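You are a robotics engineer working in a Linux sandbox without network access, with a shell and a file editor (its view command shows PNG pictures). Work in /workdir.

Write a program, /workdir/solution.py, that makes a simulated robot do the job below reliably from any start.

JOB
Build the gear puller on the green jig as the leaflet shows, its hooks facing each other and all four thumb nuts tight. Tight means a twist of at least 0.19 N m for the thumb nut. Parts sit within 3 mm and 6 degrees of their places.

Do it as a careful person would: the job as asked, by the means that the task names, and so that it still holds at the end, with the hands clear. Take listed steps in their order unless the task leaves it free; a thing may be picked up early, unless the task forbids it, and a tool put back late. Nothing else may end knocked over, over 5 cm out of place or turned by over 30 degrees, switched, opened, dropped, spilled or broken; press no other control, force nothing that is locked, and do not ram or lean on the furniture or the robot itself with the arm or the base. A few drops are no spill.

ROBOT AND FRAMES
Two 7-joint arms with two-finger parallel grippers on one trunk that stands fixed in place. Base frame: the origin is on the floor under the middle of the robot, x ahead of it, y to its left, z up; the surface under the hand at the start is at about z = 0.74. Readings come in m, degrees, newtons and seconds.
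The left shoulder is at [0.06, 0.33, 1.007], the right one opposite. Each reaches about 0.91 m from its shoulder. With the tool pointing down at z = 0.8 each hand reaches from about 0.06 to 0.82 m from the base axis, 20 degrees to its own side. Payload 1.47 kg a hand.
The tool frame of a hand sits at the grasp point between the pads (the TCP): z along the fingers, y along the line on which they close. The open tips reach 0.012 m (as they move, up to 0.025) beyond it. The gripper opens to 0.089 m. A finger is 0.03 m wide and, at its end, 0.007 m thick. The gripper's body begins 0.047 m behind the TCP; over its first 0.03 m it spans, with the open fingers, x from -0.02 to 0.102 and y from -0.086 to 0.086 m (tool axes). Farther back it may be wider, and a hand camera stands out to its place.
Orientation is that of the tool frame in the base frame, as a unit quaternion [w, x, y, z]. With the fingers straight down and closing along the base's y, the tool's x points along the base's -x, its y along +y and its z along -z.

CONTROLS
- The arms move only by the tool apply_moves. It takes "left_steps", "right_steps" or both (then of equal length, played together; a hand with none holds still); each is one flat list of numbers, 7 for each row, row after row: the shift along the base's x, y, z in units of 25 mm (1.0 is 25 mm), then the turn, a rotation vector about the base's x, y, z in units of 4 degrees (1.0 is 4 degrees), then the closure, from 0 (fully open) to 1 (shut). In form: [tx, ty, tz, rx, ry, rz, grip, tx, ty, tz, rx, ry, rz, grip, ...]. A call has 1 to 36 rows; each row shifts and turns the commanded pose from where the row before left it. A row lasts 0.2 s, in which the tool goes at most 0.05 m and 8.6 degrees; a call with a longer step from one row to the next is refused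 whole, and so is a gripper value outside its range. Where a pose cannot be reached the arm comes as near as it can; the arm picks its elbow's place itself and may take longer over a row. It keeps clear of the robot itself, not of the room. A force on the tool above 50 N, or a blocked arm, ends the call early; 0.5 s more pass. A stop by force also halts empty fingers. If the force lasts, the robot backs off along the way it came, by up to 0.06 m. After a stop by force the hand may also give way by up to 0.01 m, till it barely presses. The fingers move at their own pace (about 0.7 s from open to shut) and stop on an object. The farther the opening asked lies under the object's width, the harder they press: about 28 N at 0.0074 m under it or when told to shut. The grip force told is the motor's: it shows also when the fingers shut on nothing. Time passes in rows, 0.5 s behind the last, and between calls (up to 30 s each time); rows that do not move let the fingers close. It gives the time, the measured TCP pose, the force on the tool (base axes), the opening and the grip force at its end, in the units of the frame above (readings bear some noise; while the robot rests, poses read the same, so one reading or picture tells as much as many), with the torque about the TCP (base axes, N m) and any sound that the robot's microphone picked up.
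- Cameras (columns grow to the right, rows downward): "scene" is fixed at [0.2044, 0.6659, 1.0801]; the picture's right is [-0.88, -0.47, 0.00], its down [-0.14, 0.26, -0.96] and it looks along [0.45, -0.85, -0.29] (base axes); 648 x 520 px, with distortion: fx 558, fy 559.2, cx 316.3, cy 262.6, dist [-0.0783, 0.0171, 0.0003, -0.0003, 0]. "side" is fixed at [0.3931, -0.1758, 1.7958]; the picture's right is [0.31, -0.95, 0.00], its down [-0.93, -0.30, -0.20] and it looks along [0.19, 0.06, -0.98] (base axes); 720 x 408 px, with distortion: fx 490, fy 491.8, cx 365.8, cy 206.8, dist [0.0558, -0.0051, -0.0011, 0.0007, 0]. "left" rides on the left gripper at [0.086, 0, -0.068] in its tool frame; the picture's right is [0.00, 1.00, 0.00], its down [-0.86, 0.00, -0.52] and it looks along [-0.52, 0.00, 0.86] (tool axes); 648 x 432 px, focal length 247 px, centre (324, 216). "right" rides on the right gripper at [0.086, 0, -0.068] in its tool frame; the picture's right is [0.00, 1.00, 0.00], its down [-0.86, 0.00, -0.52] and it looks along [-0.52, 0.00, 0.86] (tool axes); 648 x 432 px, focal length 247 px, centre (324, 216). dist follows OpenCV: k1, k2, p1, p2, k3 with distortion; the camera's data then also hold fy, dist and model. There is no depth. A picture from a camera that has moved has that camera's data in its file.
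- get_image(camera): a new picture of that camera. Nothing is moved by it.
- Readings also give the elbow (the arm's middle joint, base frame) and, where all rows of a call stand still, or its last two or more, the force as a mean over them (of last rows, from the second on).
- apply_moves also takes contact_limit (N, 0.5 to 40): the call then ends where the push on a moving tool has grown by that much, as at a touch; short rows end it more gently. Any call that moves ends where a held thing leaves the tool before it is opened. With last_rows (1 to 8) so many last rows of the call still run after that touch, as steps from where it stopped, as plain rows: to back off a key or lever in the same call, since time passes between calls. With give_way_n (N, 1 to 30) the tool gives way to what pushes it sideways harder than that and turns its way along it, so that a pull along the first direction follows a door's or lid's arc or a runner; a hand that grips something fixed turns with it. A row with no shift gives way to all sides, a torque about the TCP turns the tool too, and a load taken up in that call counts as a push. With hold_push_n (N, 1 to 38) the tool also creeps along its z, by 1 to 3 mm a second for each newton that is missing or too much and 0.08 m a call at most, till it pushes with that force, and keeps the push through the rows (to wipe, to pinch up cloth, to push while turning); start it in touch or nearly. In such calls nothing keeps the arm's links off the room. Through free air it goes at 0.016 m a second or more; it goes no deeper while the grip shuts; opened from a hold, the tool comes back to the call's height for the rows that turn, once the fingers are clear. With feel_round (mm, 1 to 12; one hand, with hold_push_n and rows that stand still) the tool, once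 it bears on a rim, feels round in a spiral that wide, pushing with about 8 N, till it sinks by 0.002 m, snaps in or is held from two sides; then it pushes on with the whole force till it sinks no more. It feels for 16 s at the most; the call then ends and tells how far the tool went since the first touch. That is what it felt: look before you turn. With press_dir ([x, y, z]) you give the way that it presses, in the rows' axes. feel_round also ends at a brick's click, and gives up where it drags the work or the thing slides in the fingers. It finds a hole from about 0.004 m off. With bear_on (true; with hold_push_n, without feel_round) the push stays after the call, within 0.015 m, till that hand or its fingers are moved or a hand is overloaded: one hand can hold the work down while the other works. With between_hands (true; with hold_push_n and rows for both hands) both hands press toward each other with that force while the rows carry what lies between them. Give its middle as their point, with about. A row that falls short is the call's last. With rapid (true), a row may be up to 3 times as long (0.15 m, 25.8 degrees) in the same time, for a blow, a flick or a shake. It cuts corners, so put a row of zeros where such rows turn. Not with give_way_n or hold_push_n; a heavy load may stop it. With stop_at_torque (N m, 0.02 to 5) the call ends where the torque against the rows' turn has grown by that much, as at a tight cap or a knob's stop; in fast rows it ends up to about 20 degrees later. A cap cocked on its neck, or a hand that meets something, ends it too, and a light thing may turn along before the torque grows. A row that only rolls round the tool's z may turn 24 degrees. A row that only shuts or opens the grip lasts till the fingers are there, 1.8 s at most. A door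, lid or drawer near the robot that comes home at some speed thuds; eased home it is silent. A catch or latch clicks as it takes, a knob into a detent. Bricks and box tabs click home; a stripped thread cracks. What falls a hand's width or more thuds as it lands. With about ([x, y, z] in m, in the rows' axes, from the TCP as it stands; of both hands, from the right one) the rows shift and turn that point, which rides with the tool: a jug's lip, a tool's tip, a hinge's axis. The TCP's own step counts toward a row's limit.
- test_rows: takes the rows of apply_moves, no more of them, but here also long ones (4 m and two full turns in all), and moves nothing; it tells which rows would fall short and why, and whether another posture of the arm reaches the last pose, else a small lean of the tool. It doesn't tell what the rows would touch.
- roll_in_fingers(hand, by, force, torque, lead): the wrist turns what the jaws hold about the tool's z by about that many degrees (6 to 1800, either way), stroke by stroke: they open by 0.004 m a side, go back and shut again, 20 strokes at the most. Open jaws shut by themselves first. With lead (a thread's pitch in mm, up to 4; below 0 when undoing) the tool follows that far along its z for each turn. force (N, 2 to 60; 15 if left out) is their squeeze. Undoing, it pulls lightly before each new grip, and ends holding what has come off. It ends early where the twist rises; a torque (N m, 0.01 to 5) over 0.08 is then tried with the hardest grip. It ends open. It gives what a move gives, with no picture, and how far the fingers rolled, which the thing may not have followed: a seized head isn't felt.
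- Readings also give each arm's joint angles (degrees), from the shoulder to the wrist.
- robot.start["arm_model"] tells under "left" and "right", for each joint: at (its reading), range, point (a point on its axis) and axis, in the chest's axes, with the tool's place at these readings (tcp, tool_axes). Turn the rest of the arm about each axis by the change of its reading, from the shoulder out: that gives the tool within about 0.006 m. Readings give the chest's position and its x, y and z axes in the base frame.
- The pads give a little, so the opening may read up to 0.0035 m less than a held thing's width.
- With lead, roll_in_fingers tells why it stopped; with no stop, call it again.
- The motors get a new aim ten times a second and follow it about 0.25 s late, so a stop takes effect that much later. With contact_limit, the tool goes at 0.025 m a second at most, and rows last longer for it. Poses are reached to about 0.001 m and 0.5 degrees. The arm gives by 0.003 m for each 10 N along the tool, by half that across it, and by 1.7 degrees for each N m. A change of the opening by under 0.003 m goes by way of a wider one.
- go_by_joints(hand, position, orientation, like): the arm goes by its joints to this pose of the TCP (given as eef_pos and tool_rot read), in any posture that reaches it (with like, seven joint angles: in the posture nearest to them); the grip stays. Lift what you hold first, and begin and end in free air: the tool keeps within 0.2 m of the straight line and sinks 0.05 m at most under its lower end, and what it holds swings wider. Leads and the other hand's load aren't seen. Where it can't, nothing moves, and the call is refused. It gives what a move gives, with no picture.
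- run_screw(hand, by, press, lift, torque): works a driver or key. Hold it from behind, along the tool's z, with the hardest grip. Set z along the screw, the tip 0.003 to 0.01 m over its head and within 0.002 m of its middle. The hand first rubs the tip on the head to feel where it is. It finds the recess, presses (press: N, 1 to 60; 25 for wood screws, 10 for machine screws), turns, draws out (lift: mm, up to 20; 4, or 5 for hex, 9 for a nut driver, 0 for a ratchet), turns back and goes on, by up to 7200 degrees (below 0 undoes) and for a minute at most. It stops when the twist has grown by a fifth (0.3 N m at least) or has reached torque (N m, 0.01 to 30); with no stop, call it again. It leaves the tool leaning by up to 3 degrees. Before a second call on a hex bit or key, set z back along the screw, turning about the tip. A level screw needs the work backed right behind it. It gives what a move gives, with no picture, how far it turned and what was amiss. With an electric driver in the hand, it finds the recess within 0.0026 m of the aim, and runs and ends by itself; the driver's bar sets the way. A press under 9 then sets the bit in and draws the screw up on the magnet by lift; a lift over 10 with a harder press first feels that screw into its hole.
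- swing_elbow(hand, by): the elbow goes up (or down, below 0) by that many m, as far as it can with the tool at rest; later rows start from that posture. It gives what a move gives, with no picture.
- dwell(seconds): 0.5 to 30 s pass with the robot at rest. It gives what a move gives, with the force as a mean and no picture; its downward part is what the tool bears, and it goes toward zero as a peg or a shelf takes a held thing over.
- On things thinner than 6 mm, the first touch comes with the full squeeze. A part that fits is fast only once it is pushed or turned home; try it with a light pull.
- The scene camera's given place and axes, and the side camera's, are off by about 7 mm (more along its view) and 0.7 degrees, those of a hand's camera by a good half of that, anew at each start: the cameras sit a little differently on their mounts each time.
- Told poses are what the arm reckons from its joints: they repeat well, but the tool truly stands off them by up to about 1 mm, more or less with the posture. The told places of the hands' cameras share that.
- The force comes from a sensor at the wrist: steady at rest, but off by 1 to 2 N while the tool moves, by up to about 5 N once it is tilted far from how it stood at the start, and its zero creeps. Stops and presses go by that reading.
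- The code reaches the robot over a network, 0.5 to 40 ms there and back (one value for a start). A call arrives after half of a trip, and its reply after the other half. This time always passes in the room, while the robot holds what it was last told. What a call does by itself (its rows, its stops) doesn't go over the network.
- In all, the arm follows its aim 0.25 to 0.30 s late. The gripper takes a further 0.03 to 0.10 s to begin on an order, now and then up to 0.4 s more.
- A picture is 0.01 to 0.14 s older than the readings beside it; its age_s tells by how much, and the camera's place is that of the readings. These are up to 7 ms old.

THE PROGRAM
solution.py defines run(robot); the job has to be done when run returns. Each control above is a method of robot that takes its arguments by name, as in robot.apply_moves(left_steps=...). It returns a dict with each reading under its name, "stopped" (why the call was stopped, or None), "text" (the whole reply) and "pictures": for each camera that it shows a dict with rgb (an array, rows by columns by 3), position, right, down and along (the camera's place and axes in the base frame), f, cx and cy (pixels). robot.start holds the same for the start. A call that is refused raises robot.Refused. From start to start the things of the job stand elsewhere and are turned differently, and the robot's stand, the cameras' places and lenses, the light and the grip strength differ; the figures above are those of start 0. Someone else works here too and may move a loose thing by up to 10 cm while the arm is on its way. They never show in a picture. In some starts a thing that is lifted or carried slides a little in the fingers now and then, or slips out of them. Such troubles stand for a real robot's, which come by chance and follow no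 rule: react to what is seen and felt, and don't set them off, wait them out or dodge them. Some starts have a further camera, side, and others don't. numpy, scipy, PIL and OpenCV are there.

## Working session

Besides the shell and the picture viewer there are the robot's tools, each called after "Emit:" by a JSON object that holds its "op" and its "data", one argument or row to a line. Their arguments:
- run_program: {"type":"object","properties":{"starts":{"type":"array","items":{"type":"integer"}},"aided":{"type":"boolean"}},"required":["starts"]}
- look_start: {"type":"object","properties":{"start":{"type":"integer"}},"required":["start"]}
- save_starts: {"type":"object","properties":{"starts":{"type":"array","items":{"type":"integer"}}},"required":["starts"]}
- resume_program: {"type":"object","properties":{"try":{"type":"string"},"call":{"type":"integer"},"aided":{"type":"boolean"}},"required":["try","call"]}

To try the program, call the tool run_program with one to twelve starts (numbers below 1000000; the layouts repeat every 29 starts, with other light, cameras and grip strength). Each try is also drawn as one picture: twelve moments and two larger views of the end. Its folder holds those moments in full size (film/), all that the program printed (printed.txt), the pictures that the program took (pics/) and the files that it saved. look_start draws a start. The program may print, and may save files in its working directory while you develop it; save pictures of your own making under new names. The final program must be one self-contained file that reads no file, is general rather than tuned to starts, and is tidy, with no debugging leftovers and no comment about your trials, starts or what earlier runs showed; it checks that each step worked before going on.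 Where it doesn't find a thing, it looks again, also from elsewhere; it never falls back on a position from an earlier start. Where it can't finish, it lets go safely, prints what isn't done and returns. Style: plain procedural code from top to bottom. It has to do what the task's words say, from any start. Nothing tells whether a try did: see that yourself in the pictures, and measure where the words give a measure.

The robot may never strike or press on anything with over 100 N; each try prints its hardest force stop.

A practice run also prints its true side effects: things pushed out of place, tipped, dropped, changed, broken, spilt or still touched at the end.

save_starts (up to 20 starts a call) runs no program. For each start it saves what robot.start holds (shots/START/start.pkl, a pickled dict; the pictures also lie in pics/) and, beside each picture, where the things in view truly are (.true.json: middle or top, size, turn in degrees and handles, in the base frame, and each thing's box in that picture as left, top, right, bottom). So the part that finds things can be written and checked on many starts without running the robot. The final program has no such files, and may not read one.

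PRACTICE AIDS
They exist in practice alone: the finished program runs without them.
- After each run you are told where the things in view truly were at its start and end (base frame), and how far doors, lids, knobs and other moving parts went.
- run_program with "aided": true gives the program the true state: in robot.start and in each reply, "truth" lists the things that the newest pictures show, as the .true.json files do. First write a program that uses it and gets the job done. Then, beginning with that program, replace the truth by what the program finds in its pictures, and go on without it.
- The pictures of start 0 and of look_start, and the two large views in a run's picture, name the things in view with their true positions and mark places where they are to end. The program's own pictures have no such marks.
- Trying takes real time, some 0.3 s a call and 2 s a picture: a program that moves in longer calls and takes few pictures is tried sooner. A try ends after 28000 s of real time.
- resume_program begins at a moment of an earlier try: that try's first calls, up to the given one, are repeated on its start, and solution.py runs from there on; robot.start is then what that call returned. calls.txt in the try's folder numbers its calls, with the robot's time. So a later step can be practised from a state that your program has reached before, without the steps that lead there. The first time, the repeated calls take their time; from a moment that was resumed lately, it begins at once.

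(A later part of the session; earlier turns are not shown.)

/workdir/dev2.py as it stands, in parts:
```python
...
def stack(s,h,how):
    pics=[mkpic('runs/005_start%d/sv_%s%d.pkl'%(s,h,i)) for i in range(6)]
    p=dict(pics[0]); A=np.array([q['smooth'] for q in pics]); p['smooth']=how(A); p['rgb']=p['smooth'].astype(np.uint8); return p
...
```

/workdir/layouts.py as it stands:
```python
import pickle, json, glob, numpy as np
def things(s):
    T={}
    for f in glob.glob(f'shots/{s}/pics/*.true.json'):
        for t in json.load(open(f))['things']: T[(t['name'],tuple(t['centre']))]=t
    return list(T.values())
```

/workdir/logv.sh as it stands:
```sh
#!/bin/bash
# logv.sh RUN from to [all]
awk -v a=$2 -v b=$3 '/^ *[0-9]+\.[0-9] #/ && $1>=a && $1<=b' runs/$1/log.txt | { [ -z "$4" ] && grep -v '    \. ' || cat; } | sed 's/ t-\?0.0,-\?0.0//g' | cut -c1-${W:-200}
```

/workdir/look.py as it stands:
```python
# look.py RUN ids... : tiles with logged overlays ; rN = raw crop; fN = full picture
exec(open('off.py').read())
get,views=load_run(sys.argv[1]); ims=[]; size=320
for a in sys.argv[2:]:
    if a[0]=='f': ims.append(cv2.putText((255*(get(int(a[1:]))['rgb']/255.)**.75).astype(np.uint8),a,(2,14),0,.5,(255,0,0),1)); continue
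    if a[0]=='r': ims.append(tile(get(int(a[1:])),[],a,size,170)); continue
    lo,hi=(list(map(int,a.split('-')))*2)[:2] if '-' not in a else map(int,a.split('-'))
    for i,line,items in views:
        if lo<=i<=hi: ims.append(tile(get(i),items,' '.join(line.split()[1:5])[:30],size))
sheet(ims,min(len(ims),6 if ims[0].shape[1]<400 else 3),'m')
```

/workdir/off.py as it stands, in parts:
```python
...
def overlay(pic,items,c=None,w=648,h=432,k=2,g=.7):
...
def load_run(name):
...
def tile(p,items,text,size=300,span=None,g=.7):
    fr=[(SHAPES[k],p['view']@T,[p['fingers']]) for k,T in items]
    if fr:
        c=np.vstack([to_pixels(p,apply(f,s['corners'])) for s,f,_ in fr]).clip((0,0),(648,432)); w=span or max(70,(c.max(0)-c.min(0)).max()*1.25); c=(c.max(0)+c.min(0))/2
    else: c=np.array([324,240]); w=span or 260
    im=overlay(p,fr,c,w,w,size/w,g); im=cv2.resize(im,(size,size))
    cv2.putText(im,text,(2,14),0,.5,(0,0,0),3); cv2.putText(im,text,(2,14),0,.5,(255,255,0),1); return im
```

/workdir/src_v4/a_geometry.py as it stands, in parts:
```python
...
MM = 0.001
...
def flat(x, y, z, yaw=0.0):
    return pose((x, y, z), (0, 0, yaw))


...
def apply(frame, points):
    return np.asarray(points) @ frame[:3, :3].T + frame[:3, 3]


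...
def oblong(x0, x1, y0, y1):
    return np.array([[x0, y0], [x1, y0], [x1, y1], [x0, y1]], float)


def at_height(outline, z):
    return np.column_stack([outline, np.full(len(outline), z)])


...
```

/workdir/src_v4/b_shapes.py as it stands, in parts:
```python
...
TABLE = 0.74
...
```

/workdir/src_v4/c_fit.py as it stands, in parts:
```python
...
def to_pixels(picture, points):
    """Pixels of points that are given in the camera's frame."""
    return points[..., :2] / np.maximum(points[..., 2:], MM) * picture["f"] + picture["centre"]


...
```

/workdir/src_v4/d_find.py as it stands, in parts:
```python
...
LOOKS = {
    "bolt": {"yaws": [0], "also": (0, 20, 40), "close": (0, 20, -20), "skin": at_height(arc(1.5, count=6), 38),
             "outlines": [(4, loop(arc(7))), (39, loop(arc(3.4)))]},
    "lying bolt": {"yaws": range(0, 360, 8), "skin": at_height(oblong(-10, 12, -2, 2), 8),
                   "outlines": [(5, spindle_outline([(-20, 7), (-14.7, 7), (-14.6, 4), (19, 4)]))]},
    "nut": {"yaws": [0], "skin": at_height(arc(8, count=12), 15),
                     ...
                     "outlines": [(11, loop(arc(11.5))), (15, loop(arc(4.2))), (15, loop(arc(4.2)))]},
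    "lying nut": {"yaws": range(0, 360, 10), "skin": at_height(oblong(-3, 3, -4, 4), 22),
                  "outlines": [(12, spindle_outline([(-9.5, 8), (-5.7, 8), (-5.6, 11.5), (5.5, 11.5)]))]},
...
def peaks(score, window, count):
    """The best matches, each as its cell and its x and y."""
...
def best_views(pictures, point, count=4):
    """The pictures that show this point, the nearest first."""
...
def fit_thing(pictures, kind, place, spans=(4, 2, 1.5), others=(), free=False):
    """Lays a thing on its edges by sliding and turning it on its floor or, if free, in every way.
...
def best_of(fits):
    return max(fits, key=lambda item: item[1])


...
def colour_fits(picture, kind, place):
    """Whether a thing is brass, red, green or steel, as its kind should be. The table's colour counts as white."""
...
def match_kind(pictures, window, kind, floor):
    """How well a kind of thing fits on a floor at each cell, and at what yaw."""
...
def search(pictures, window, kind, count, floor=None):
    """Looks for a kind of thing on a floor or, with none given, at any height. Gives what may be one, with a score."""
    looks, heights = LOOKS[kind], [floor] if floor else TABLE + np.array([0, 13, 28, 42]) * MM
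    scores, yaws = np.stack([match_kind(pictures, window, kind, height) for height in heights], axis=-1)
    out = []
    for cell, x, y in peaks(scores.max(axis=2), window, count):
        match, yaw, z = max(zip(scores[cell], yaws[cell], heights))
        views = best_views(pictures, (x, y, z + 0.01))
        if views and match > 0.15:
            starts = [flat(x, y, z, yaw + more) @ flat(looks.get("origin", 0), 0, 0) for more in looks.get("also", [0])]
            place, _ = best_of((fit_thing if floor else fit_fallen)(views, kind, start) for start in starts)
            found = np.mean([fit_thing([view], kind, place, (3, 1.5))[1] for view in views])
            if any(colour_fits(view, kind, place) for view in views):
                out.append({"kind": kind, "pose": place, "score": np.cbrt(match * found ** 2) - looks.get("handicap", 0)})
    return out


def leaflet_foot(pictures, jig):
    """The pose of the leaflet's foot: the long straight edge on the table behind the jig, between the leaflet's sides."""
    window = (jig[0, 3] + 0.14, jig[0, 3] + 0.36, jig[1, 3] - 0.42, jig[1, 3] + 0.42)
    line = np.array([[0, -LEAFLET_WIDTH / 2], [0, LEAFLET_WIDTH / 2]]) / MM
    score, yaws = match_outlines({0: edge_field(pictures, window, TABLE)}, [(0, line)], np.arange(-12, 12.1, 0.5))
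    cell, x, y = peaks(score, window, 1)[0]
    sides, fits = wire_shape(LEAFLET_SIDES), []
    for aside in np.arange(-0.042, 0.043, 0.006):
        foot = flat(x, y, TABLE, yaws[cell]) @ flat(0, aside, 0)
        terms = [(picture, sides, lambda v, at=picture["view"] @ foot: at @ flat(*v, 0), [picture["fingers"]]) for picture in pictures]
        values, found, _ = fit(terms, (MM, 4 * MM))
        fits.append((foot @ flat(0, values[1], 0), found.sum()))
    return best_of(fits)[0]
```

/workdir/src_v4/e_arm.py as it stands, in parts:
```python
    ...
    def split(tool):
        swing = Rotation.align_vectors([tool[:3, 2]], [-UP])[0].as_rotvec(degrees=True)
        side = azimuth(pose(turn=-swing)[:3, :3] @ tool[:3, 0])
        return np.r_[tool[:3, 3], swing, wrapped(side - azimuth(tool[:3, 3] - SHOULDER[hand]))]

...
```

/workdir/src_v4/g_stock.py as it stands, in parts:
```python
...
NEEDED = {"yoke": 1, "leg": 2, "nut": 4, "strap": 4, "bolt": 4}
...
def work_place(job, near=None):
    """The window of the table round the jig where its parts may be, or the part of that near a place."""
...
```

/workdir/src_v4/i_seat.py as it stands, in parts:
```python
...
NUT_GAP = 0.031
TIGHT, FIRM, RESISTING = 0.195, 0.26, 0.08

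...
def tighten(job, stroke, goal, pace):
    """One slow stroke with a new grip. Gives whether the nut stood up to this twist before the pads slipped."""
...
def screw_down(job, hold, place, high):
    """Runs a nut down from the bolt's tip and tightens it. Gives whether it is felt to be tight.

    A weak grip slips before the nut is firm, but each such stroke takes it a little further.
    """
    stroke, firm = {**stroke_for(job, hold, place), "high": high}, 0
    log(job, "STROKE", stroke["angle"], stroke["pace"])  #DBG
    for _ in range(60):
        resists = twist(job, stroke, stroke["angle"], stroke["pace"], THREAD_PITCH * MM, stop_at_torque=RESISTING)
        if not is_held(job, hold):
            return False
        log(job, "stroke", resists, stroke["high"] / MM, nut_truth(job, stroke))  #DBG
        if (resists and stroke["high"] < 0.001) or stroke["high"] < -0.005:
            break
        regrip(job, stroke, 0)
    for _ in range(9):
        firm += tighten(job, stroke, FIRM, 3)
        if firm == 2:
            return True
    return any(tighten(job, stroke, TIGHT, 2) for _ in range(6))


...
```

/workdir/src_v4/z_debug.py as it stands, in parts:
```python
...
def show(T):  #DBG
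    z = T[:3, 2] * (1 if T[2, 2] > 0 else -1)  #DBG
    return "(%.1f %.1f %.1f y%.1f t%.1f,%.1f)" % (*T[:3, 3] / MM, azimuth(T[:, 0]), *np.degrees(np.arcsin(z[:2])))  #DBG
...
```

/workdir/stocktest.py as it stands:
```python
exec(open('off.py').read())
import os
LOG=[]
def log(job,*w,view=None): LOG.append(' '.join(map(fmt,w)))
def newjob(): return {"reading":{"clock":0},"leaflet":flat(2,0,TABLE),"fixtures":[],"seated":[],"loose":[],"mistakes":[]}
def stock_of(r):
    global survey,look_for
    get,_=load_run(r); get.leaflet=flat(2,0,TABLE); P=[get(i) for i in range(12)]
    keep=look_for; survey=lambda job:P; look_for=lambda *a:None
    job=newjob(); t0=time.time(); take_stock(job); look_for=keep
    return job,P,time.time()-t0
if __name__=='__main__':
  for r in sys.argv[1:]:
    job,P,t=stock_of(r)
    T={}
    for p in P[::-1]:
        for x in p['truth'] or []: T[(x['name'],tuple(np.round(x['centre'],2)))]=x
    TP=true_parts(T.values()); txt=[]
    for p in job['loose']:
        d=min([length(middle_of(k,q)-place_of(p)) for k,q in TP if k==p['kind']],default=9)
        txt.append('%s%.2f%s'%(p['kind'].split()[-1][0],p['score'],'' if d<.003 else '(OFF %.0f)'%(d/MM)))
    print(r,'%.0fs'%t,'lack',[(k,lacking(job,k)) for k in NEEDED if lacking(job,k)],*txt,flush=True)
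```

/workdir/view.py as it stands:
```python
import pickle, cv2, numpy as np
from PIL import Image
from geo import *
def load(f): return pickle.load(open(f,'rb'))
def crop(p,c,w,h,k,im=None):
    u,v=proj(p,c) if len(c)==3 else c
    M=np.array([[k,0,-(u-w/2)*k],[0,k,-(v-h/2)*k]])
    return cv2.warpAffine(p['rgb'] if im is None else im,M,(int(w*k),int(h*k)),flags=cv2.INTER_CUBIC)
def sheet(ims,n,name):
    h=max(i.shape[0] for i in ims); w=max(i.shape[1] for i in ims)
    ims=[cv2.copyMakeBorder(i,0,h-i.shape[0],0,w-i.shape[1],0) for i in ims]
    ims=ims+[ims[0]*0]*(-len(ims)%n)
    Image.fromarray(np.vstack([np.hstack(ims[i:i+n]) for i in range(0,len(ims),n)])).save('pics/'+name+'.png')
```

```bash
cd /workdir; for r in runs/015_start*; do echo "== $r"; grep -v '    \. ' $r/log.txt | grep -A1 -E 'SLID|FELT|LOST|LOOK' | grep -v '^--' | sed 's/ t-\?0.0,-\?0.0//g' | cut -c1-175 | sed "s/\['apply_moves.*stopped/stopped/" ; done
```

```text
== runs/015_start10
 172.5 #22 FELT ['clock: 172.5', "right joints allow a turn about the tool's z of: [220.0, -220.0]", 'the right tool went since the first touch: [-0.0005, -0.0004, -0.0002]']
 174.4 #22 down [-0.84 -0.43 0.20]
== runs/015_start11
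 175.6 #22 FELT ['clock: 175.6', "right joints allow a turn about the tool's z of: [230.0, -220.0]", 'the right tool went since the first touch: [-0.0006, -0.0002, -0.0003]']
 177.4 #22 down [-0.88 -0.56 0.00]
== runs/015_start14
 145.7 #19 FELT ['clock: 145.7', "left joints allow a turn about the tool's z of: [210.0, -220.0]", 'the left tool went since the first touch: [0.0001, 0.0001, -0.0001]']
 147.6 #19 down [-0.49 1.1 0.20]
 185.0 #22 FELT ['clock: 185.0', "left joints allow a turn about the tool's z of: [220.0, -210.0]", 'the left tool went since the first touch: [-0.0016, 0.0011, -0.0044]']
 187.1 #22 down [-0.97 1.6 0.20]
 317.0 #37 SLID right leg 0.416 0.619 4.24 (-33.6 -0.8 27.3 y179.5 t0.4,-0.5) was (-33.7 0.0 26.9 y180.0) op 16.5
 317.0 #37 SEAT right leg 1.69 (605.4 -21.0 783.1 y-178.4 t-0.4,-0.5)
 366.7 #41 FELT ['clock: 366.7', "left joints allow a turn about the tool's z of: [190.0, -200.0]", 'the left tool went since the first touch: [-0.0052, 0.0007, 0.0011]', 'sto
 368.7 #41 down [-4.6 0.95 1.1]
== runs/015_start16
 143.1 #19 FELT ['clock: 143.1', "left joints allow a turn about the tool's z of: [220.0, -200.0]", 'the left tool went since the first touch: [0.0005, -0.0001, -0.0008]']
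 144.9 #19 down [0.10 0.10 -0.50]
 162.0 #22 SLID bolt 0.202 0.489 11.6 (3.9 -0.4 52.1 y-37.3 t8.3,-0.9) was (-0.2 0.0 45.7 y-36.9) op 7.2
 162.0 #22 SEAT bolt 0.237 (593.9 28.5 798.8 y-7.1 t8.3,-0.1)
 182.8 #23 FELT ['clock: 182.8', "left joints allow a turn about the tool's z of: [220.0, -170.0]", 'the left tool went since the first touch: [0.0021, 0.0002, -0.0042]']
 184.7 #23 down [3.0 -0.23 3.9]
 187.9 #24 SLID bolt 0.184 0.499 6.85 (-2.4 0.1 53.0 y-56.6 t-3.8,-0.1) was (3.9 -0.4 52.1 y-57.3 t8.3,-0.9) op 7.2
 187.9 #24 SEAT bolt 0.0336 (588.9 30.0 799.7 y-26.6 t-3.4,1.8)
 210.5 #25 FELT ['clock: 210.5', "left joints allow a turn about the tool's z of: [210.0, -200.0]", 'the left tool went since the first touch: [0.0013, -0.0003, -0.0063]']
 212.0 #25 down [2.0 -0.79 -2.6]
 351.7 #41 SLID right leg 0.312 0.511 5.34 (41.4 -0.3 24.5 y-0.1 t4.3,-1.5) was (40.9 -0.0 26.8 y-0.0) op 15.6
 351.7 #41 SEAT right leg 0.351 (550.9 27.8 783.5 y1.2 t4.3,1.6)
 722.0 #58 SLID nut 0.135 0.736 7.71 (1.4 -0.2 32.8 y15.0 t2.6,-0.6) was (0.2 0.0 28.5 y15.0) op 23.7
 722.0 #58 SEAT nut 1.46 (590.5 141.3 808.8 y-90.0 t0.6,-2.6)
== runs/015_start20
== runs/015_start22
 139.9 #19 FELT ['clock: 139.9', "left joints allow a turn about the tool's z of: [190.0, -210.0]", 'the left tool went since the first touch: [-0.0002, 0.0005, -0.005]']
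 141.8 #19 down [-0.20 0.72 -0.80]
== runs/015_start23
 145.4 #19 FELT ['clock: 145.4', "left joints allow a turn about the tool's z of: [200.0, -220.0]", 'the left tool went since the first touch: [-0.0011, 0.0005, -0.0036]']
 147.4 #19 down [-1.2 1.3 0.50]
 214.3 #23 FELT ['clock: 214.3', "left joints allow a turn about the tool's z of: [230.0, -180.0]", 'the left tool went since the first touch: [0.0004, -0.0001, -0.0002]']
 216.3 #23 down [0.59 -0.48 -0.00]
== runs/015_start25
== runs/015_start28
 125.8 #16 FELT ['clock: 125.8', "left joints allow a turn about the tool's z of: [170.0, -210.0]", 'the left tool went since the first touch: [-0.0002, 0.0004, -0.0042]']
 127.8 #16 down [0.09 0.65 0.40]
 172.7 #19 FELT ['clock: 172.7', "right joints allow a turn about the tool's z of: [200.0, -200.0]", 'the right tool went since the first touch: [-0.0003, 0.0001, -0.0012]']
 174.7 #19 down [-0.30 0.54 -1.4]
 222.4 #24 LOST strap
 225.7 #24 LOOK NEAR ['strap'] [0.56 0.08]
 242.5 #27 found strap 0.583 (460.7 159.7 740.0 y103.1)
== runs/015_start5
 148.3 #19 FELT ['clock: 148.3', "left joints allow a turn about the tool's z of: [210.0, -200.0]", 'the left tool went since the first touch: [-0.0001, 0.0003, -0.0042]']
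 150.3 #19 down [-0.34 0.42 0.10]
== runs/015_start7
  82.2 #12 LOST bolt
  85.1 #12 LOOK NEAR ['bolt'] [0.56 0.42]
 101.9 #15 found lying bolt 0.669 (515.3 401.2 740.0 y-138.0)
 190.9 #21 LOST bolt
 194.0 #21 LOOK NEAR ['bolt'] [0.75 0.23]
 206.1 #24 found bolt 0.711 (783.5 325.3 740.0 y22.2)
 299.4 #34 LOST strap
 302.6 #34 LOOK NEAR ['strap'] [0.65 0.17]
 314.7 #37 found strap 0.716 (671.7 140.4 740.0 y159.2)
 391.9 #45 SLID yoke 0.16 0.567 8.26 (-6.6 -0.3 23.1 y-4.8 t-31.1,-0.4) was (-4.1 0.0 22.6 y-0.0 t-30.0,-0.0) op 83.3
 391.9 #45 SEAT yoke 0.334 (682.5 36.2 779.2 y-3.7 t-31.0,2.4)
 842.2 #68 LOST nut
 845.3 #68 LOOK NEAR ['nut'] [0.63 0.01]
 855.8 #71 found nut 0.824 (624.5 -102.0 740.0 y0.1)
== runs/015_start9
 172.1 #22 FELT ['clock: 172.1', "right joints allow a turn about the tool's z of: [230.0, -220.0]", 'the right tool went since the first touch: [-0.0005, -0.0003, -0.0038]']
 174.1 #22 down [-1.1 -0.30 0.00]
 817.4 #56 LOST nut
 820.4 #56 LOOK NEAR ['nut'] [0.58 -0.21]
 832.9 #59 LOOK NEAR ['nut'] [0.58 -0.21]
 855.4 #63 found lying nut 0.504 (573.5 -225.1 740.0 y-89.3)
```

```bash
cd /workdir && W=200 ./logv.sh 015_start14 352 375 all | cut -c1-220; W=200 ./logv.sh 015_start9 808 890; python3 look.py 015_start14 40-42 ; cp pics/m.png pics/m1.png; cat > t1.py <<'EOF'
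exec(open('off.py').read())
get,_=load_run('015_start9'); ims=[]
c=np.array([.5735,-.2251,.752])
for k in range(57,65):
    p=get(k); u=to_pixels(p,apply(p['view'],c)); im=overlay(p,[],u,120,120,2.5); ims.append(cv2.putText(cv2.resize(im,(300,300)),'#%d'%k,(2,14),0,.5,(255,0,0),1))
    print([(t['centre'],t['tilt'],t['yaw']) for t in p['truth'] or [] if 'nut' in t['name'] and t['centre'][2]<.77])
sheet(ims,4,'m')
EOF
python3 t1.py
```

```text
 354.8 #40    . l rows 14  (664.8 79.9 820.9 y-26.0 t-0.1,0.1) F [-0.20 0.30 -0.50] M [-0.04 -0.03 0.00] op 19.6 28   HT strap 1.4 0.2 23.9 0 0
 354.8 #40    . miss l [-0.13 -0.39 0.00] [-0.14 -0.09 -0.18] spare 67.3
 354.8 #41 held strap 0.527 0.553 3.65 (-0.1 0.1 27.3 y-179.8 t-2.0,-0.1) was (-0.4 0.0 25.9 y180.0) op 19.6
 354.8 #41 jig [0.52 0.47 0.43 0.00 0.76 0.00 0.58 0.40 0.88 0.52] (624.7 35.4 752.0 y0.0)
 356.0 #41    . l rows 3  (664.8 79.2 814.7 y-26.0 t-0.1,0.1) F [-0.40 0.20 -0.80] M [-0.02 -0.06 0.01] op 19.6 27.5   HT strap 1.5 0.5 23.7 0 0
 357.6 #41    . l rows 15 {'contact_limit': 4} (664.8 79.2 811.1 y-26.0 t0.0,0.1) F [-0.70 0.20 0.20] M [0.05 0.00 0.00] op 19.6 27.4 stopped in row 6 (left hand): the force on the tool changed   HT s
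 357.6 #41 down [-0.01 -0.05 13.2]
 366.7 #41    . l rows 3 {'hold_push_n': 8, 'feel_round': 3, 'press_dir': [0, 0, -1]} (659.8 80.3 799.3 y-26.2 t-1.4,0.2) F [1.8 0.10 -0.10] M [0.00 0.01 0.02] op 19.6 28 stopped in row 3 (left hand):
 366.7 #41 FELT ['clock: 366.7', "left joints allow a turn about the tool's z of: [190.0, -200.0]", 'the left tool went since the first touch: [-0.0052, 0.0007, 0.0011]', 'stopped in row 3 (left hand)
 367.4 #41    . l rows 1  (659.7 80.1 800.6 y-26.2 t-1.3,0.2) F [1.0 0.20 -1.2] M [-0.03 -0.06 0.01] op 19.6 27.7   HT strap 1.2 0.6 23.6 1 0
 367.4 #41    . miss l [-0.10 -0.20 -0.70] [0.03 0.11 0.00] spare 79.6
 368.7 #41    . l rows 5 {'contact_limit': 4} (660.2 80.2 799.0 y-26.2 t-1.3,0.2) F [1.5 0.00 -0.10] M [-0.01 -0.03 0.02] op 19.6 27.9 stopped in row 4 (left hand): the force on the tool changed   HT 
 368.7 #41 down [-4.6 0.95 1.1]
 369.6 #41    . l rows 1  (658.9 80.1 799.2 y-26.2 t-1.3,0.2) F [0.00 0.10 -0.30] M [-0.02 0.00 0.00] op 32.5 0.1   
 370.9 #41    . l rows 4  (659.3 80.5 838.9 y-26.2 t-1.3,0.2) F [0.30 0.40 -0.40] M [-0.05 0.05 0.01] op 32.5 0.1   
 370.9 #41    . miss l [-0.48 0.25 -0.10] [0.02 0.08 0.00] spare 75.6
 370.9 #42 seated strap 0.695 (0.6 0.4 0.0 y0.5)
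 370.9 #42 PICK strap left False 37.2 (778.1 183.1 765.6 y-7.5 t-5.9,0.8) 0.087 -0.008
 373.0 #42    . l rows 7  (777.5 183.5 889.4 y-7.6 t-5.8,1.0) F [-0.20 0.10 -0.50] M [-0.01 -0.04 0.00] op 87.1 0.1   
 373.0 #42    . miss l [-0.57 0.40 -0.60] [-0.17 0.15 -0.13] spare 5.86
 374.3 #42    . l rows 3  (777.2 182.3 807.0 y-7.7 t-5.8,1.0) F [-0.20 0.10 -1.1] M [-0.03 -0.06 0.01] op 87.1 0   
 374.3 #42    . miss l [-0.87 -0.80 0.43] [-0.16 0.15 -0.24] spare 16.2
 374.3 #43 check strap 0.641 [0.64] (778.9 182.9 755.0 y82.4) was strap (779.0 183.0 755.0 y82.5)
 810.4 #56 check nut 0.706 [0.71, 0.19, 0.34] (575.2 -205.2 740.0 y-60.0) was nut (575.4 -204.8 740.0 y-60.0)
 817.4 #56 SEAT nut 0.0715 (591.1 -120.7 804.4 y15.1)
 817.4 #56 LOST nut
 820.4 #56 LOOK NEAR ['nut'] [0.58 -0.21]
 832.9 #59 LOOK NEAR ['nut'] [0.58 -0.21]
 855.4 #63 found lying nut 0.504 (573.5 -225.1 740.0 y-89.3)
 855.4 #63 PICK lying nut right True 14 (573.7 -238.9 770.4 y-89.3 t0.3,-32.0) 0.0355 0.001
 867.6 #64 check lying nut 0.688 [0.3, 0.69, 0.28] (573.4 -224.4 740.0 y-89.6) was lying nut (573.5 -225.1 740.0 y-89.3)
 874.0 #64 PUT DOWN nut (575.4 -204.8 740.0 y60.0) (566.0 -221.0 766.6 y60.0 t-25.1,-47.3)
 884.7 #64 touch -0.356
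 887.0 #64 PICK nut right True 0.0866 (575.4 -204.8 768.4 y15.0) 0.0355 0.0035
[([0.574, -0.223, 0.752], 90, -180.0)]
[([0.574, -0.223, 0.752], 90, -180.0)]
[([0.574, -0.223, 0.752], 90, -180.0)]
[([0.574, -0.223, 0.752], 90, -180.0)]
[([0.574, -0.223, 0.752], 90, -180.0)]
[([0.574, -0.223, 0.752], 90, -180.0)]
[([0.574, -0.223, 0.752], 90, -180.0)]
[([0.574, -0.223, 0.752], 90, -180.0)]
```

View /workdir/pics/m.png

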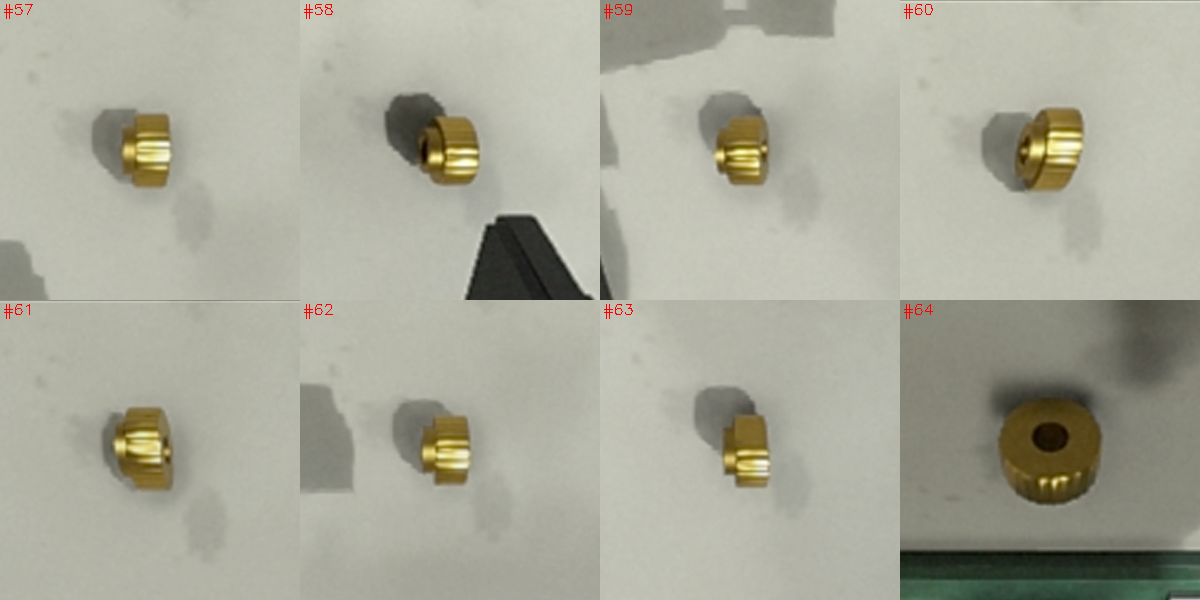

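View /workdir/pics/m1.png

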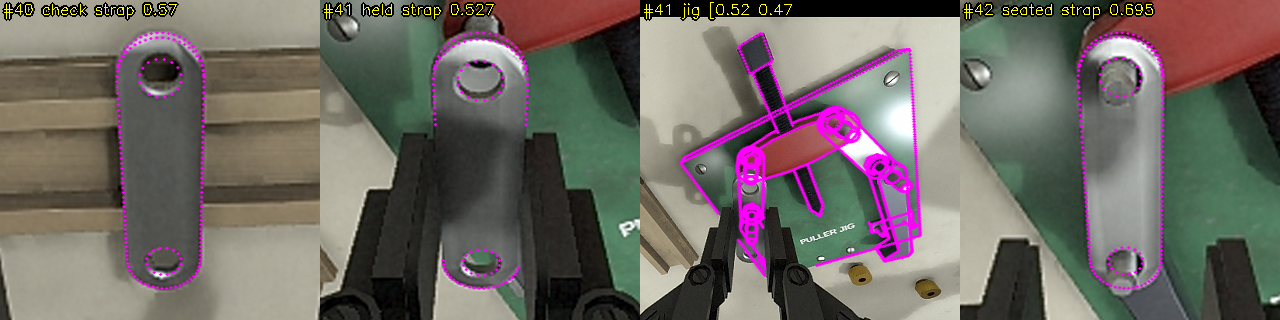

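```bash
cd /workdir && cat > t1.py <<'EOF'
exec(open('stocktest.py').read().split("if __name__")[0])
def search2(pictures, window, kind, count, floor=None):
    looks, heights = LOOKS[kind], [floor] if floor else TABLE + np.array([0, 13, 28, 42]) * MM
    scores, yaws = np.stack([match_kind(pictures, window, kind, height) for height in heights], axis=-1)
    for cell, x, y in peaks(scores.max(axis=2), window, count):
        match, yaw, z = max(zip(scores[cell], yaws[cell], heights))
        views = best_views(pictures, (x, y, z + 0.01))
        if views and match > 0.15:
            starts = [flat(x, y, z, yaw + more) @ flat(looks.get("origin", 0), 0, 0) for more in looks.get("also", [0])]
            place, _ = best_of((fit_thing if floor else fit_fallen)(views, kind, start) for start in starts)
            F=[fit_thing([view], kind, place, (3, 1.5))[1] for view in views]; found = np.mean(F)
            if any(colour_fits(view, kind, place) for view in views):
                print('  ',kind,'match %.2f'%match,'z',z,np.array(F),'score %.2f'%np.cbrt(match*found**2),show(place))
get,_=load_run('015_start9')
for ks in ((57,58,59),(60,61,62,63)):
    P=[get(k) for k in ks]
    for kind in ('nut','upturned nut','lying nut'): search2(P,(.5,.65,-.3,-.15),kind,2)
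    ims=[tile(p,[('lying nut',flat(.5734,-.2244,.74,-89.6))],'',300) for p in P]
sheet(ims,4,'m')
for r in ('015_start9','015_start22','015_start28'):
    job,P,_=stock_of(r); print(r,show(job['jig']['pose']),work_place(job), sorted({(t['name'],tuple(t['centre']),tuple(t['size'])) for p in P for t in p['truth'] if t['name'].split()[-1] not in NEEDED}))
    for kind in ('nut','upturned nut','lying nut'): search2(P,(.4,.75,.3,.6),kind,4)
EOF
python3 t1.py
```

```text
   nut match 0.34 z 0.74 [0.34 0.24 0.35] score 0.32 (573.5 -225.0 740.0 y1.0 t0.0,0.0)
   nut match 0.17 z 0.74 [0.41 0.36 0.25] score 0.27 (580.5 -214.7 734.0 y0.0 t7.6,-12.3)
   upturned nut match 0.34 z 0.74 [0.39 0.29 0.43] score 0.36 (576.3 -226.1 746.6 y4.5 t-34.2,8.8)
   upturned nut match 0.16 z 0.74 [0.3  0.3  0.31] score 0.25 (581.5 -220.8 737.8 y0.8 t-2.7,44.2)
   lying nut match 0.32 z 0.74 [0.6  0.6  0.62] score 0.49 (573.2 -225.2 740.0 y-90.3 t0.0,0.0)
   nut match 0.31 z 0.74 [0.26 0.3  0.4  0.42] score 0.33 (570.9 -226.4 743.0 y-0.2 t17.4,2.7)
   upturned nut match 0.31 z 0.74 [0.27 0.26 0.34 0.23] score 0.29 (571.9 -221.9 740.0 y0.9 t0.0,0.0)
   lying nut match 0.32 z 0.74 [0.63 0.63 0.59 0.63] score 0.50 (573.5 -225.1 740.0 y-89.3 t0.0,0.0)
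015_start9 (575.0 -64.9 752.0 y0.0 t0.0,0.0) (np.float64(0.23), np.float64(0.954963755440749), np.float64(-0.5398515980162306), np.float64(0.40514840198376934)) [('brass ferrule', (0.54, 0.4, 0.747), (0.02, 0.02, 0.014)), ('brass ferrule', (0.568, 0.345, 0.747), (0.02, 0.02, 0.014)), ('cup washer', (0.685, 0.345, 0.744), (0.025, 0.025, 0.008)), ('leaflet', (0.886, -0.121, 0.882), (0.42, 0.155, 0.283)), ('strap rest', (0.684, 0.219, 0.747), (0.2, 0.05, 0.015))]
   nut match 0.42 z 0.74 [0.33 0.38 0.47 0.36] score 0.40 (653.9 410.3 737.2 y-2.7 t-7.7,-45.5)
   upturned nut match 0.47 z 0.74 [0.31 0.37 0.24 0.34] score 0.36 (650.4 401.6 740.0 y-0.4 t0.0,0.0)
   lying nut match 0.48 z 0.768 [0.62 0.27] score 0.45 (529.2 507.5 766.9 y-178.8 t12.5,-0.8)
   lying nut match 0.40 z 0.74 [0.44 0.24] score 0.36 (527.9 590.7 740.0 y176.3 t0.0,0.0)
   lying nut match 0.38 z 0.74 [0.24 0.6 ] score 0.41 (533.6 527.9 733.7 y-179.9 t-20.1,0.0)
015_start22 (575.1 -64.7 752.0 y0.1 t0.0,0.0) (np.float64(0.23), np.float64(0.9550775825432332), np.float64(-0.5396851990226885), np.float64(0.40531480097731143)) [('brass ferrule', (0.54, 0.4, 0.747), (0.02, 0.02, 0.014)), ('brass ferrule', (0.568, 0.345, 0.747), (0.02, 0.02, 0.014)), ('cup washer', (0.685, 0.345, 0.744), (0.025, 0.025, 0.008)), ('leaflet', (0.902, -0.035, 0.882), (0.42, 0.155, 0.283)), ('strap rest', (0.527, 0.221, 0.747), (0.2, 0.05, 0.015))]
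   nut match 0.38 z 0.74 [0.41 0.47 0.43 0.41] score 0.41 (654.2 401.6 737.6 y0.3 t-16.8,2.9)
   lying nut match 0.47 z 0.768 [0.58 0.34] score 0.46 (531.9 500.4 770.8 y178.8 t1.9,25.9)
   lying nut match 0.40 z 0.74 [0.69 0.31] score 0.46 (525.5 523.4 746.5 y-180.0 t9.9,0.4)
015_start28 (575.1 -65.0 752.0 y0.1 t0.0,0.0) (np.float64(0.23), np.float64(0.9551403494006709), np.float64(-0.539957329157156), np.float64(0.4050426708428439)) [('brass ferrule', (0.54, 0.4, 0.747), (0.02, 0.02, 0.014)), ('brass ferrule', (0.568, 0.345, 0.747), (0.02, 0.02, 0.014)), ('cup washer', (0.685, 0.345, 0.744), (0.025, 0.025, 0.008)), ('leaflet', (0.905, -0.071, 0.882), (0.42, 0.155, 0.283)), ('strap rest', (0.536, 0.243, 0.747), (0.2, 0.05, 0.015))]
   nut match 0.44 z 0.74 [0.39 0.37 0.44 0.4 ] score 0.41 (653.0 408.1 736.7 y-1.4 t-5.1,-41.9)
   nut match 0.37 z 0.74 [0.37 0.36 0.39 0.45] score 0.39 (538.9 408.0 736.4 y2.1 t6.7,-40.7)
   upturned nut match 0.46 z 0.74 [0.29 0.43 0.36 0.35] score 0.39 (653.0 399.5 740.0 y0.1 t0.0,0.0)
   lying nut match 0.40 z 0.74 [0.47 0.18] score 0.35 (528.3 526.9 740.0 y177.9 t0.0,0.0)
   lying nut match 0.36 z 0.782 [0.53] score 0.47 (517.5 439.4 781.6 y-90.4 t-0.0,-23.6)
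```

View /workdir/pics/m.png

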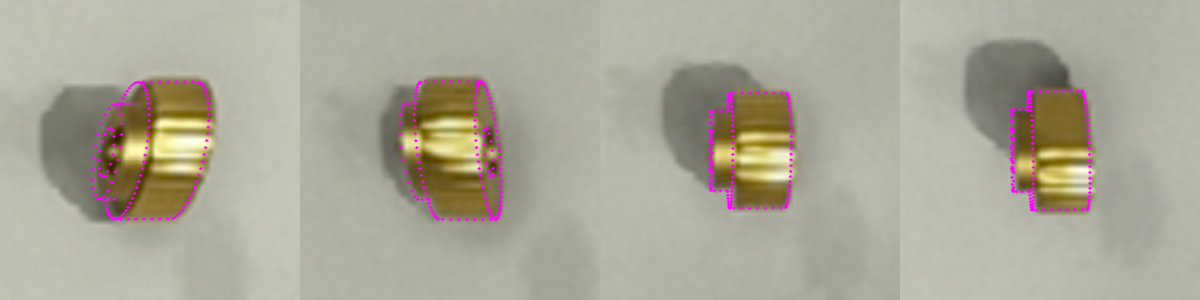

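```bash
cd /workdir && python3 - <<'EOF'
s=open('src/d_find.py').read()
old=s[s.index("    out = []\n    for cell, x, y in peaks(scores.max(axis=2), window, count):"):s.index("def leaflet_foot")]
new='''    out = []
    for cell, x, y in peaks(scores.max(axis=2), window, 5 * count):
        match, yaw, z = max(zip(scores[cell], yaws[cell], heights))
        views = best_views(pictures, (x, y, z + 0.01))
        starts = [flat(x, y, z, yaw + more) @ flat(looks.get("origin", 0), 0, 0) for more in looks.get("also", [0])]
        if len(out) < count and match > 0.15 and any(colour_fits(view, kind, starts[0]) for view in views):
            place, _ = best_of((fit_thing if floor else fit_fallen)(views, kind, start) for start in starts)
            found = np.mean([fit_thing([view], kind, place, (3, 1.5))[1] for view in views])
            out.append({"kind": kind, "pose": place, "score": np.cbrt(match * found ** 2) - looks.get("handicap", 0)})
    return out


'''
s=s.replace(old,new)
s=s.replace('''"skin": at_height(oblong(-3, 3, -4, 4), 22),''','''"skin": at_height(oblong(-3, 3, -4, 4), 22), "handicap": -0.05,''')
open('src/d_find.py','w').write(s)
s=open('src/i_seat.py').read()
s=s.replace("TIGHT, FIRM, RESISTING = 0.195, 0.26, 0.08","RESISTING, SNUG, TIGHT, FIRM = 0.08, 0.13, 0.195, 0.26")
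s=s.replace('''    for _ in range(9):
        firm +=''','''    if not any(tighten(job, stroke, SNUG, 3) for _ in range(15)):
        return False
    for _ in range(9):
        firm +=''').replace("TIGHT, 2) for _ in range(6))","TIGHT, 2) for _ in range(12))")
open('src/i_seat.py','w').write(s)
EOF
R=$(ls runs | grep '^015_start'); (python3 stocktest.py $(echo $R | cut -d' ' -f1-6) > ps1.txt 2>&1; python3 droptest.py 015_start9 015_start7 015_start28 014_start7 014_start26 >> ps1.txt ) & (python3 stocktest.py $(echo $R | cut -d' ' -f7-12); python3 droptest.py 014_start2 014_start13 014_start15 014_start6 014_start28) > ps2.txt 2>&1; wait; cat ps1.txt ps2.txt | cut -c1-100
```

```text
015_start10 11s lack [] y0.74 l0.67 l0.65 n0.73 n0.72 n0.70 n0.68 s0.69 s0.67 s0.66 s0.62 b0.65 b0.6
015_start11 10s lack [] y0.73 l0.74 l0.73 n0.79 n0.77 n0.77 n0.74 s0.60 s0.60 s0.59 s0.55 b0.68 b0.6
015_start14 11s lack [] y0.74 l0.72 l0.69 n0.78 n0.78 n0.77 n0.77 s0.68 s0.67 s0.66 s0.64 b0.73 b0.6
015_start16 10s lack [] y0.77 l0.76 l0.68 n0.77 n0.75 n0.75 n0.70 s0.62 s0.61 s0.59 s0.58 b0.71 b0.6
015_start20 11s lack [] y0.75 l0.72 l0.69 n0.77 n0.77 n0.76 n0.70 s0.65 s0.61 s0.60 s0.59 b0.70 b0.7
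015_start22 11s lack [] y0.70 l0.71 l0.67 n0.79 n0.68 n0.64 n0.58 s0.65 s0.65 s0.64 s0.61 b0.72 b0.6
015_start9 817.4 #56 nut 2s TRUE [([0.574, -0.223, 0.752], 90)]
      lying nut 0.54 True d0.9 (573.2 -225.2 740.0 y-90.3 t0.0,0.0) 0.68/0.55/0.25 0.87/0.75/0.35 0.
      upturned nut 0.36 True d2.8 (576.3 -226.1 746.6 y4.5 t-34.2,8.8) 0.61/0.50/0.30 0.82/0.73/0.37
      nut 0.32 True d4.9 (573.5 -225.0 740.0 y1.0 t0.0,0.0) 0.59/0.50/0.23 0.65/0.51/0.18 0.59/0.45/
015_start7 82.2 #12 bolt 5s TRUE [([0.517, 0.401, 0.745], 95)]
      lying bolt 0.68 True d2.1 (515.3 401.2 740.0 y-138.0 t0.0,0.0) 0.46/0.47/0.48 0.49/0.49/0.43 0
      lying bolt 0.45 True d257.6 (694.4 212.1 768.8 y-11.6 t-30.4,6.6) 0.16/0.16/0.17
      lying bolt 0.40 True d216.5 (630.0 218.3 748.0 y155.3 t15.5,-0.9) 0.08/0.09/0.12 0.11/0.12/0.1
015_start7 190.9 #21 bolt 5s TRUE []
      lying bolt 0.52 True d9000.0 (614.7 124.6 740.0 y-0.9 t0.0,0.0) 0.48/0.48/0.47
      lying bolt 0.47 True d9000.0 (626.4 123.8 739.1 y-2.2 t5.0,7.0) 0.51/0.51/0.51
      lying bolt 0.45 True d9000.0 (629.8 213.2 750.2 y159.5 t17.0,19.7) 0.05/0.05/0.07 0.09/0.09/0.
      lying bolt 0.43 True d9000.0 (635.0 123.2 738.7 y174.6 t25.9,9.8) 0.50/0.49/0.49 0.61/0.62/0.6
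      bolt 0.39 True d9000.0 (888.6 198.9 745.2 y11.1 t22.7,-0.1) 1.14/1.17/1.27 1.18/1.21/1.31
      bolt 0.39 True d9000.0 (573.3 310.4 755.0 y-4.9 t0.0,0.0) 
015_start7 299.4 #34 strap 2s TRUE [([0.672, 0.14, 0.742], 0)]
      strap 0.72 True d0.6 (671.7 140.4 740.0 y159.2 t0.0,0.0) 1.13/1.17/1.32 1.28/1.34/1.50 0.97/1.
      strap 0.41 True d13.3 (684.6 135.5 740.0 y159.0 t0.0,0.0) 0.85/0.88/0.97 1.06/1.11/1.21 0.84/0
015_start7 842.2 #68 nut 3s TRUE [([0.625, -0.103, 0.748], 0)]
      nut 0.83 True d1.2 (624.5 -102.0 740.0 y0.0 t0.0,0.0) 1.32/1.25/0.58 0.96/0.77/0.30 1.30/1.25/
      upturned nut 0.58 True d4.0 (624.2 -101.8 744.3 y0.3 t2.4,0.4) 1.31/1.26/0.59 0.84/0.68/0.28 1
      lying nut 0.37 True d2.7 (624.3 -103.4 736.3 y168.2 t5.4,-2.3) 1.23/1.12/0.50 0.81/0.64/0.27 1
015_start28 222.4 #24 strap 2s TRUE [([0.461, 0.16, 0.742], 180)]
      strap 0.58 True d0.5 (460.7 159.6 740.0 y103.2 t0.0,0.0) 1.65/1.74/1.95 0.92/0.96/1.08
014_start7 571.0 #48 nut 2s TRUE [([0.574, -0.105, 0.747], 180)]
      nut 0.74 True d0.7 (574.3 -105.3 740.0 y-0.2 t0.0,0.0) 1.26/1.09/0.49 0.94/0.77/0.30
      upturned nut 0.70 True d1.1 (574.1 -106.0 740.0 y-0.6 t0.0,0.0) 1.27/1.11/0.54 1.05/0.88/0.40
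      lying nut 0.44 True d3.4 (575.8 -101.0 737.0 y151.2 t-6.7,-29.0) 1.13/0.98/0.49 1.00/0.85/0.39
014_start26 132.9 #18 bolt 5s TRUE [([0.546, -0.038, 0.757], 97)]
      lying bolt 0.51 True d1.6 (545.8 -37.6 752.0 y104.8 t0.0,0.0) 0.47/0.54/0.57 0.32/0.34/0.36 0.
      lying bolt 0.45 True d218.2 (426.7 -222.4 749.4 y-57.6 t-2.9,15.1) 0.60/0.62/0.60 0.13/0.13/0.
014_start26 376.7 #44 strap 2s TRUE [([0.646, -0.058, 0.754], 0)]
      strap 0.72 True d0.6 (645.9 -58.6 752.0 y157.6 t0.0,0.0) 1.18/1.21/1.34 1.21/1.24/1.37 0.78/0.
      strap 0.42 True d95.8 (553.1 -41.7 769.3 y0.7 t0.4,-9.9) 0.33/0.48/0.46 0.63/0.70/0.67 0.14/0.
      strap 0.41 True d14.3 (632.6 -53.0 752.0 y157.3 t0.0,0.0) 0.82/0.87/0.96 0.79/0.82/0.90 0.54/0
      strap 0.40 True d142.1 (561.8 -170.2 770.9 y-1.3 t2.4,-23.4) 0.70/0.75/0.94 0.46/0.51/0.64 0.6
015_start23 11s lack [] y0.76 l0.71 l0.67 n0.77 n0.76 n0.76 n0.74 s0.66 s0.66 s0.65 s0.64 b0.72 b0.6
015_start25 11s lack [] y0.73 l0.75 l0.74 n0.78 n0.78 n0.76 n0.75 s0.63 s0.62 s0.61 s0.59 b0.65 b0.6
015_start28 11s lack [] y0.75 l0.73 l0.71 n0.74 n0.73 n0.72 n0.71 s0.62 s0.61 s0.60 s0.60 b0.63 b0.6
015_start5 10s lack [] y0.72 l0.67 l0.66 n0.69 n0.69 n0.63 n0.62 s0.56 s0.55 s0.55 s0.54 b0.55 b0.54
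015_start7 11s lack [] y0.74 l0.73 l0.69 n0.80 n0.76 n0.76 n0.76 s0.66 s0.64 s0.63 s0.59 b0.72 b0.71
015_start9 11s lack [] y0.73 l0.69 l0.64 n0.76 n0.74 n0.73 n0.68 s0.55 s0.55 s0.54 s0.54 b0.60 b0.60
014_start2 85.2 #12 bolt 4s TRUE [([0.553, 0.059, 0.745], 95)]
      lying bolt 0.57 True d2.1 (554.1 58.7 740.0 y75.1 t0.0,0.0) 0.54/0.56/0.58 0.67/0.68/0.71
      lying bolt 0.39 True d140.1 (691.9 45.5 747.3 y128.5 t-0.7,-2.4) 0.06/0.06/0.08 0.08/0.08/0.09
014_start2 150.7 #17 bolt 5s TRUE [([0.547, 0.038, 0.745], 95)]
      lying bolt 0.58 True d1.6 (546.6 37.5 740.0 y-135.5 t0.0,0.0) 0.47/0.48/0.51 0.57/0.60/0.69 0.
      lying bolt 0.42 True d192.7 (736.7 -8.0 753.9 y-51.4 t-20.0,18.8) 0.08/0.08/0.10 0.14/0.15/0.1
      lying bolt 0.40 True d99.3 (644.8 23.8 740.0 y-179.2 t0.0,0.0) 0.68/0.69/0.68 0.37/0.39/0.35 0
014_start2 499.9 #50 strap 2s TRUE []
014_start2 537.8 #54 strap 2s TRUE [([0.635, 0.148, 0.742], 0)]
      strap 0.58 True d0.2 (635.1 147.9 740.0 y107.4 t0.0,0.0) 0.89/0.92/1.03 0.66/0.71/0.77 0.68/0.
014_start13 106.8 #15 bolt 6s TRUE [([0.567, 0.088, 0.745], 95)]
      lying bolt 0.54 True d1.7 (567.9 87.6 740.0 y-27.3 t0.0,0.0) 0.42/0.43/0.45 0.72/0.73/0.75 0.6
014_start13 346.6 #34 strap 2s TRUE [([0.418, -0.168, 0.742], 0)]
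      strap 0.72 True d0.4 (418.1 -168.3 740.0 y82.8 t0.0,0.0) 1.01/1.04/1.15 1.37/1.48/1.66 1.10/1.
014_start13 379.1 #38 strap 2s TRUE [([0.473, -0.191, 0.742], 0)]
      strap 0.69 True d1.2 (471.9 -190.6 740.0 y90.1 t0.0,0.0) 1.26/1.30/1.44 1.23/1.29/1.46 1.04/1.
      strap 0.40 True d14.7 (471.7 -176.4 740.0 y90.4 t0.0,0.0) 1.13/1.18/1.29 0.95/0.99/1.08 0.92/0
014_start13 472.2 #46 yoke 3s TRUE []
014_start15 317.9 #37 leg 14s TRUE [([0.744, 0.076, 0.748], 0)]
      right leg 0.69 True d0.8 (705.7 99.0 740.0 y156.1 t0.0,0.0) 0.43/0.46/0.55 0.34/0.37/0.45 0.41
      left leg 0.59 True d10.5 (706.2 98.8 740.0 y156.1 t0.0,0.0) 0.34/0.37/0.45 0.43/0.46/0.55 0.41
      hook-up leg 0.48 True d7.4 (787.1 65.2 740.0 y-21.8 t0.0,0.0) 0.43/0.45/0.54 0.34/0.36/0.45 0.
      right leg 0.43 True d8.7 (698.3 102.1 740.0 y156.3 t0.0,0.0) 0.46/0.49/0.58 0.43/0.45/0.55 0.3
      hook-up leg 0.42 True d11.5 (778.5 68.6 740.0 y-21.7 t0.0,0.0) 0.34/0.37/0.45 0.47/0.50/0.59 0
      right leg 0.42 True d8.4 (714.1 95.6 740.0 y155.8 t0.0,0.0) 0.45/0.47/0.56 0.33/0.35/0.43 0.40
      hook-up leg 0.42 True d14.7 (720.8 96.3 737.3 y153.4 t-8.3,-7.1) 0.45/0.47/0.57 0.32/0.34/0.41
      hook-down leg 0.40 True d5.6 (706.6 101.0 738.5 y154.5 t2.1,-5.8) 0.44/0.46/0.55 0.34/0.37/0.4
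      left leg 0.39 True d14.3 (715.2 95.6 740.0 y155.4 t0.0,0.0) 0.45/0.47/0.56 0.33/0.35/0.43 0.39
014_start6 201.2 #24 strap 2s TRUE [([0.645, 0.104, 0.742], 0)]
      strap 0.61 True d0.7 (645.1 103.3 740.0 y107.3 t0.0,0.0) 1.26/1.33/1.53 0.63/0.66/0.73 0.75/0.
014_start6 272.0 #31 strap 2s TRUE [([0.453, -0.068, 0.742], 0)]
      strap 0.62 True d1.1 (454.1 -68.0 740.0 y89.7 t0.0,0.0) 1.18/1.26/1.43 1.13/1.20/1.37 1.23/1.3
      strap 0.39 True d93.6 (546.2 -67.5 753.1 y87.3 t-14.3,9.0) 0.35/0.62/0.48 0.36/0.63/0.48
014_start6 465.4 #51 strap 2s TRUE [([0.645, 0.043, 0.742], 0)]
      strap 0.60 True d0.8 (644.3 42.8 740.0 y67.5 t0.0,0.0) 1.25/1.31/1.50 0.99/1.02/1.14 0.94/0.99
014_start28 364.2 #39 strap 2s TRUE [([0.608, 0.19, 0.742], 0)]
      strap 0.56 True d0.6 (607.7 189.5 740.0 y144.6 t0.0,0.0) 1.24/1.31/1.46 0.63/0.68/0.75 0.77/0.
```

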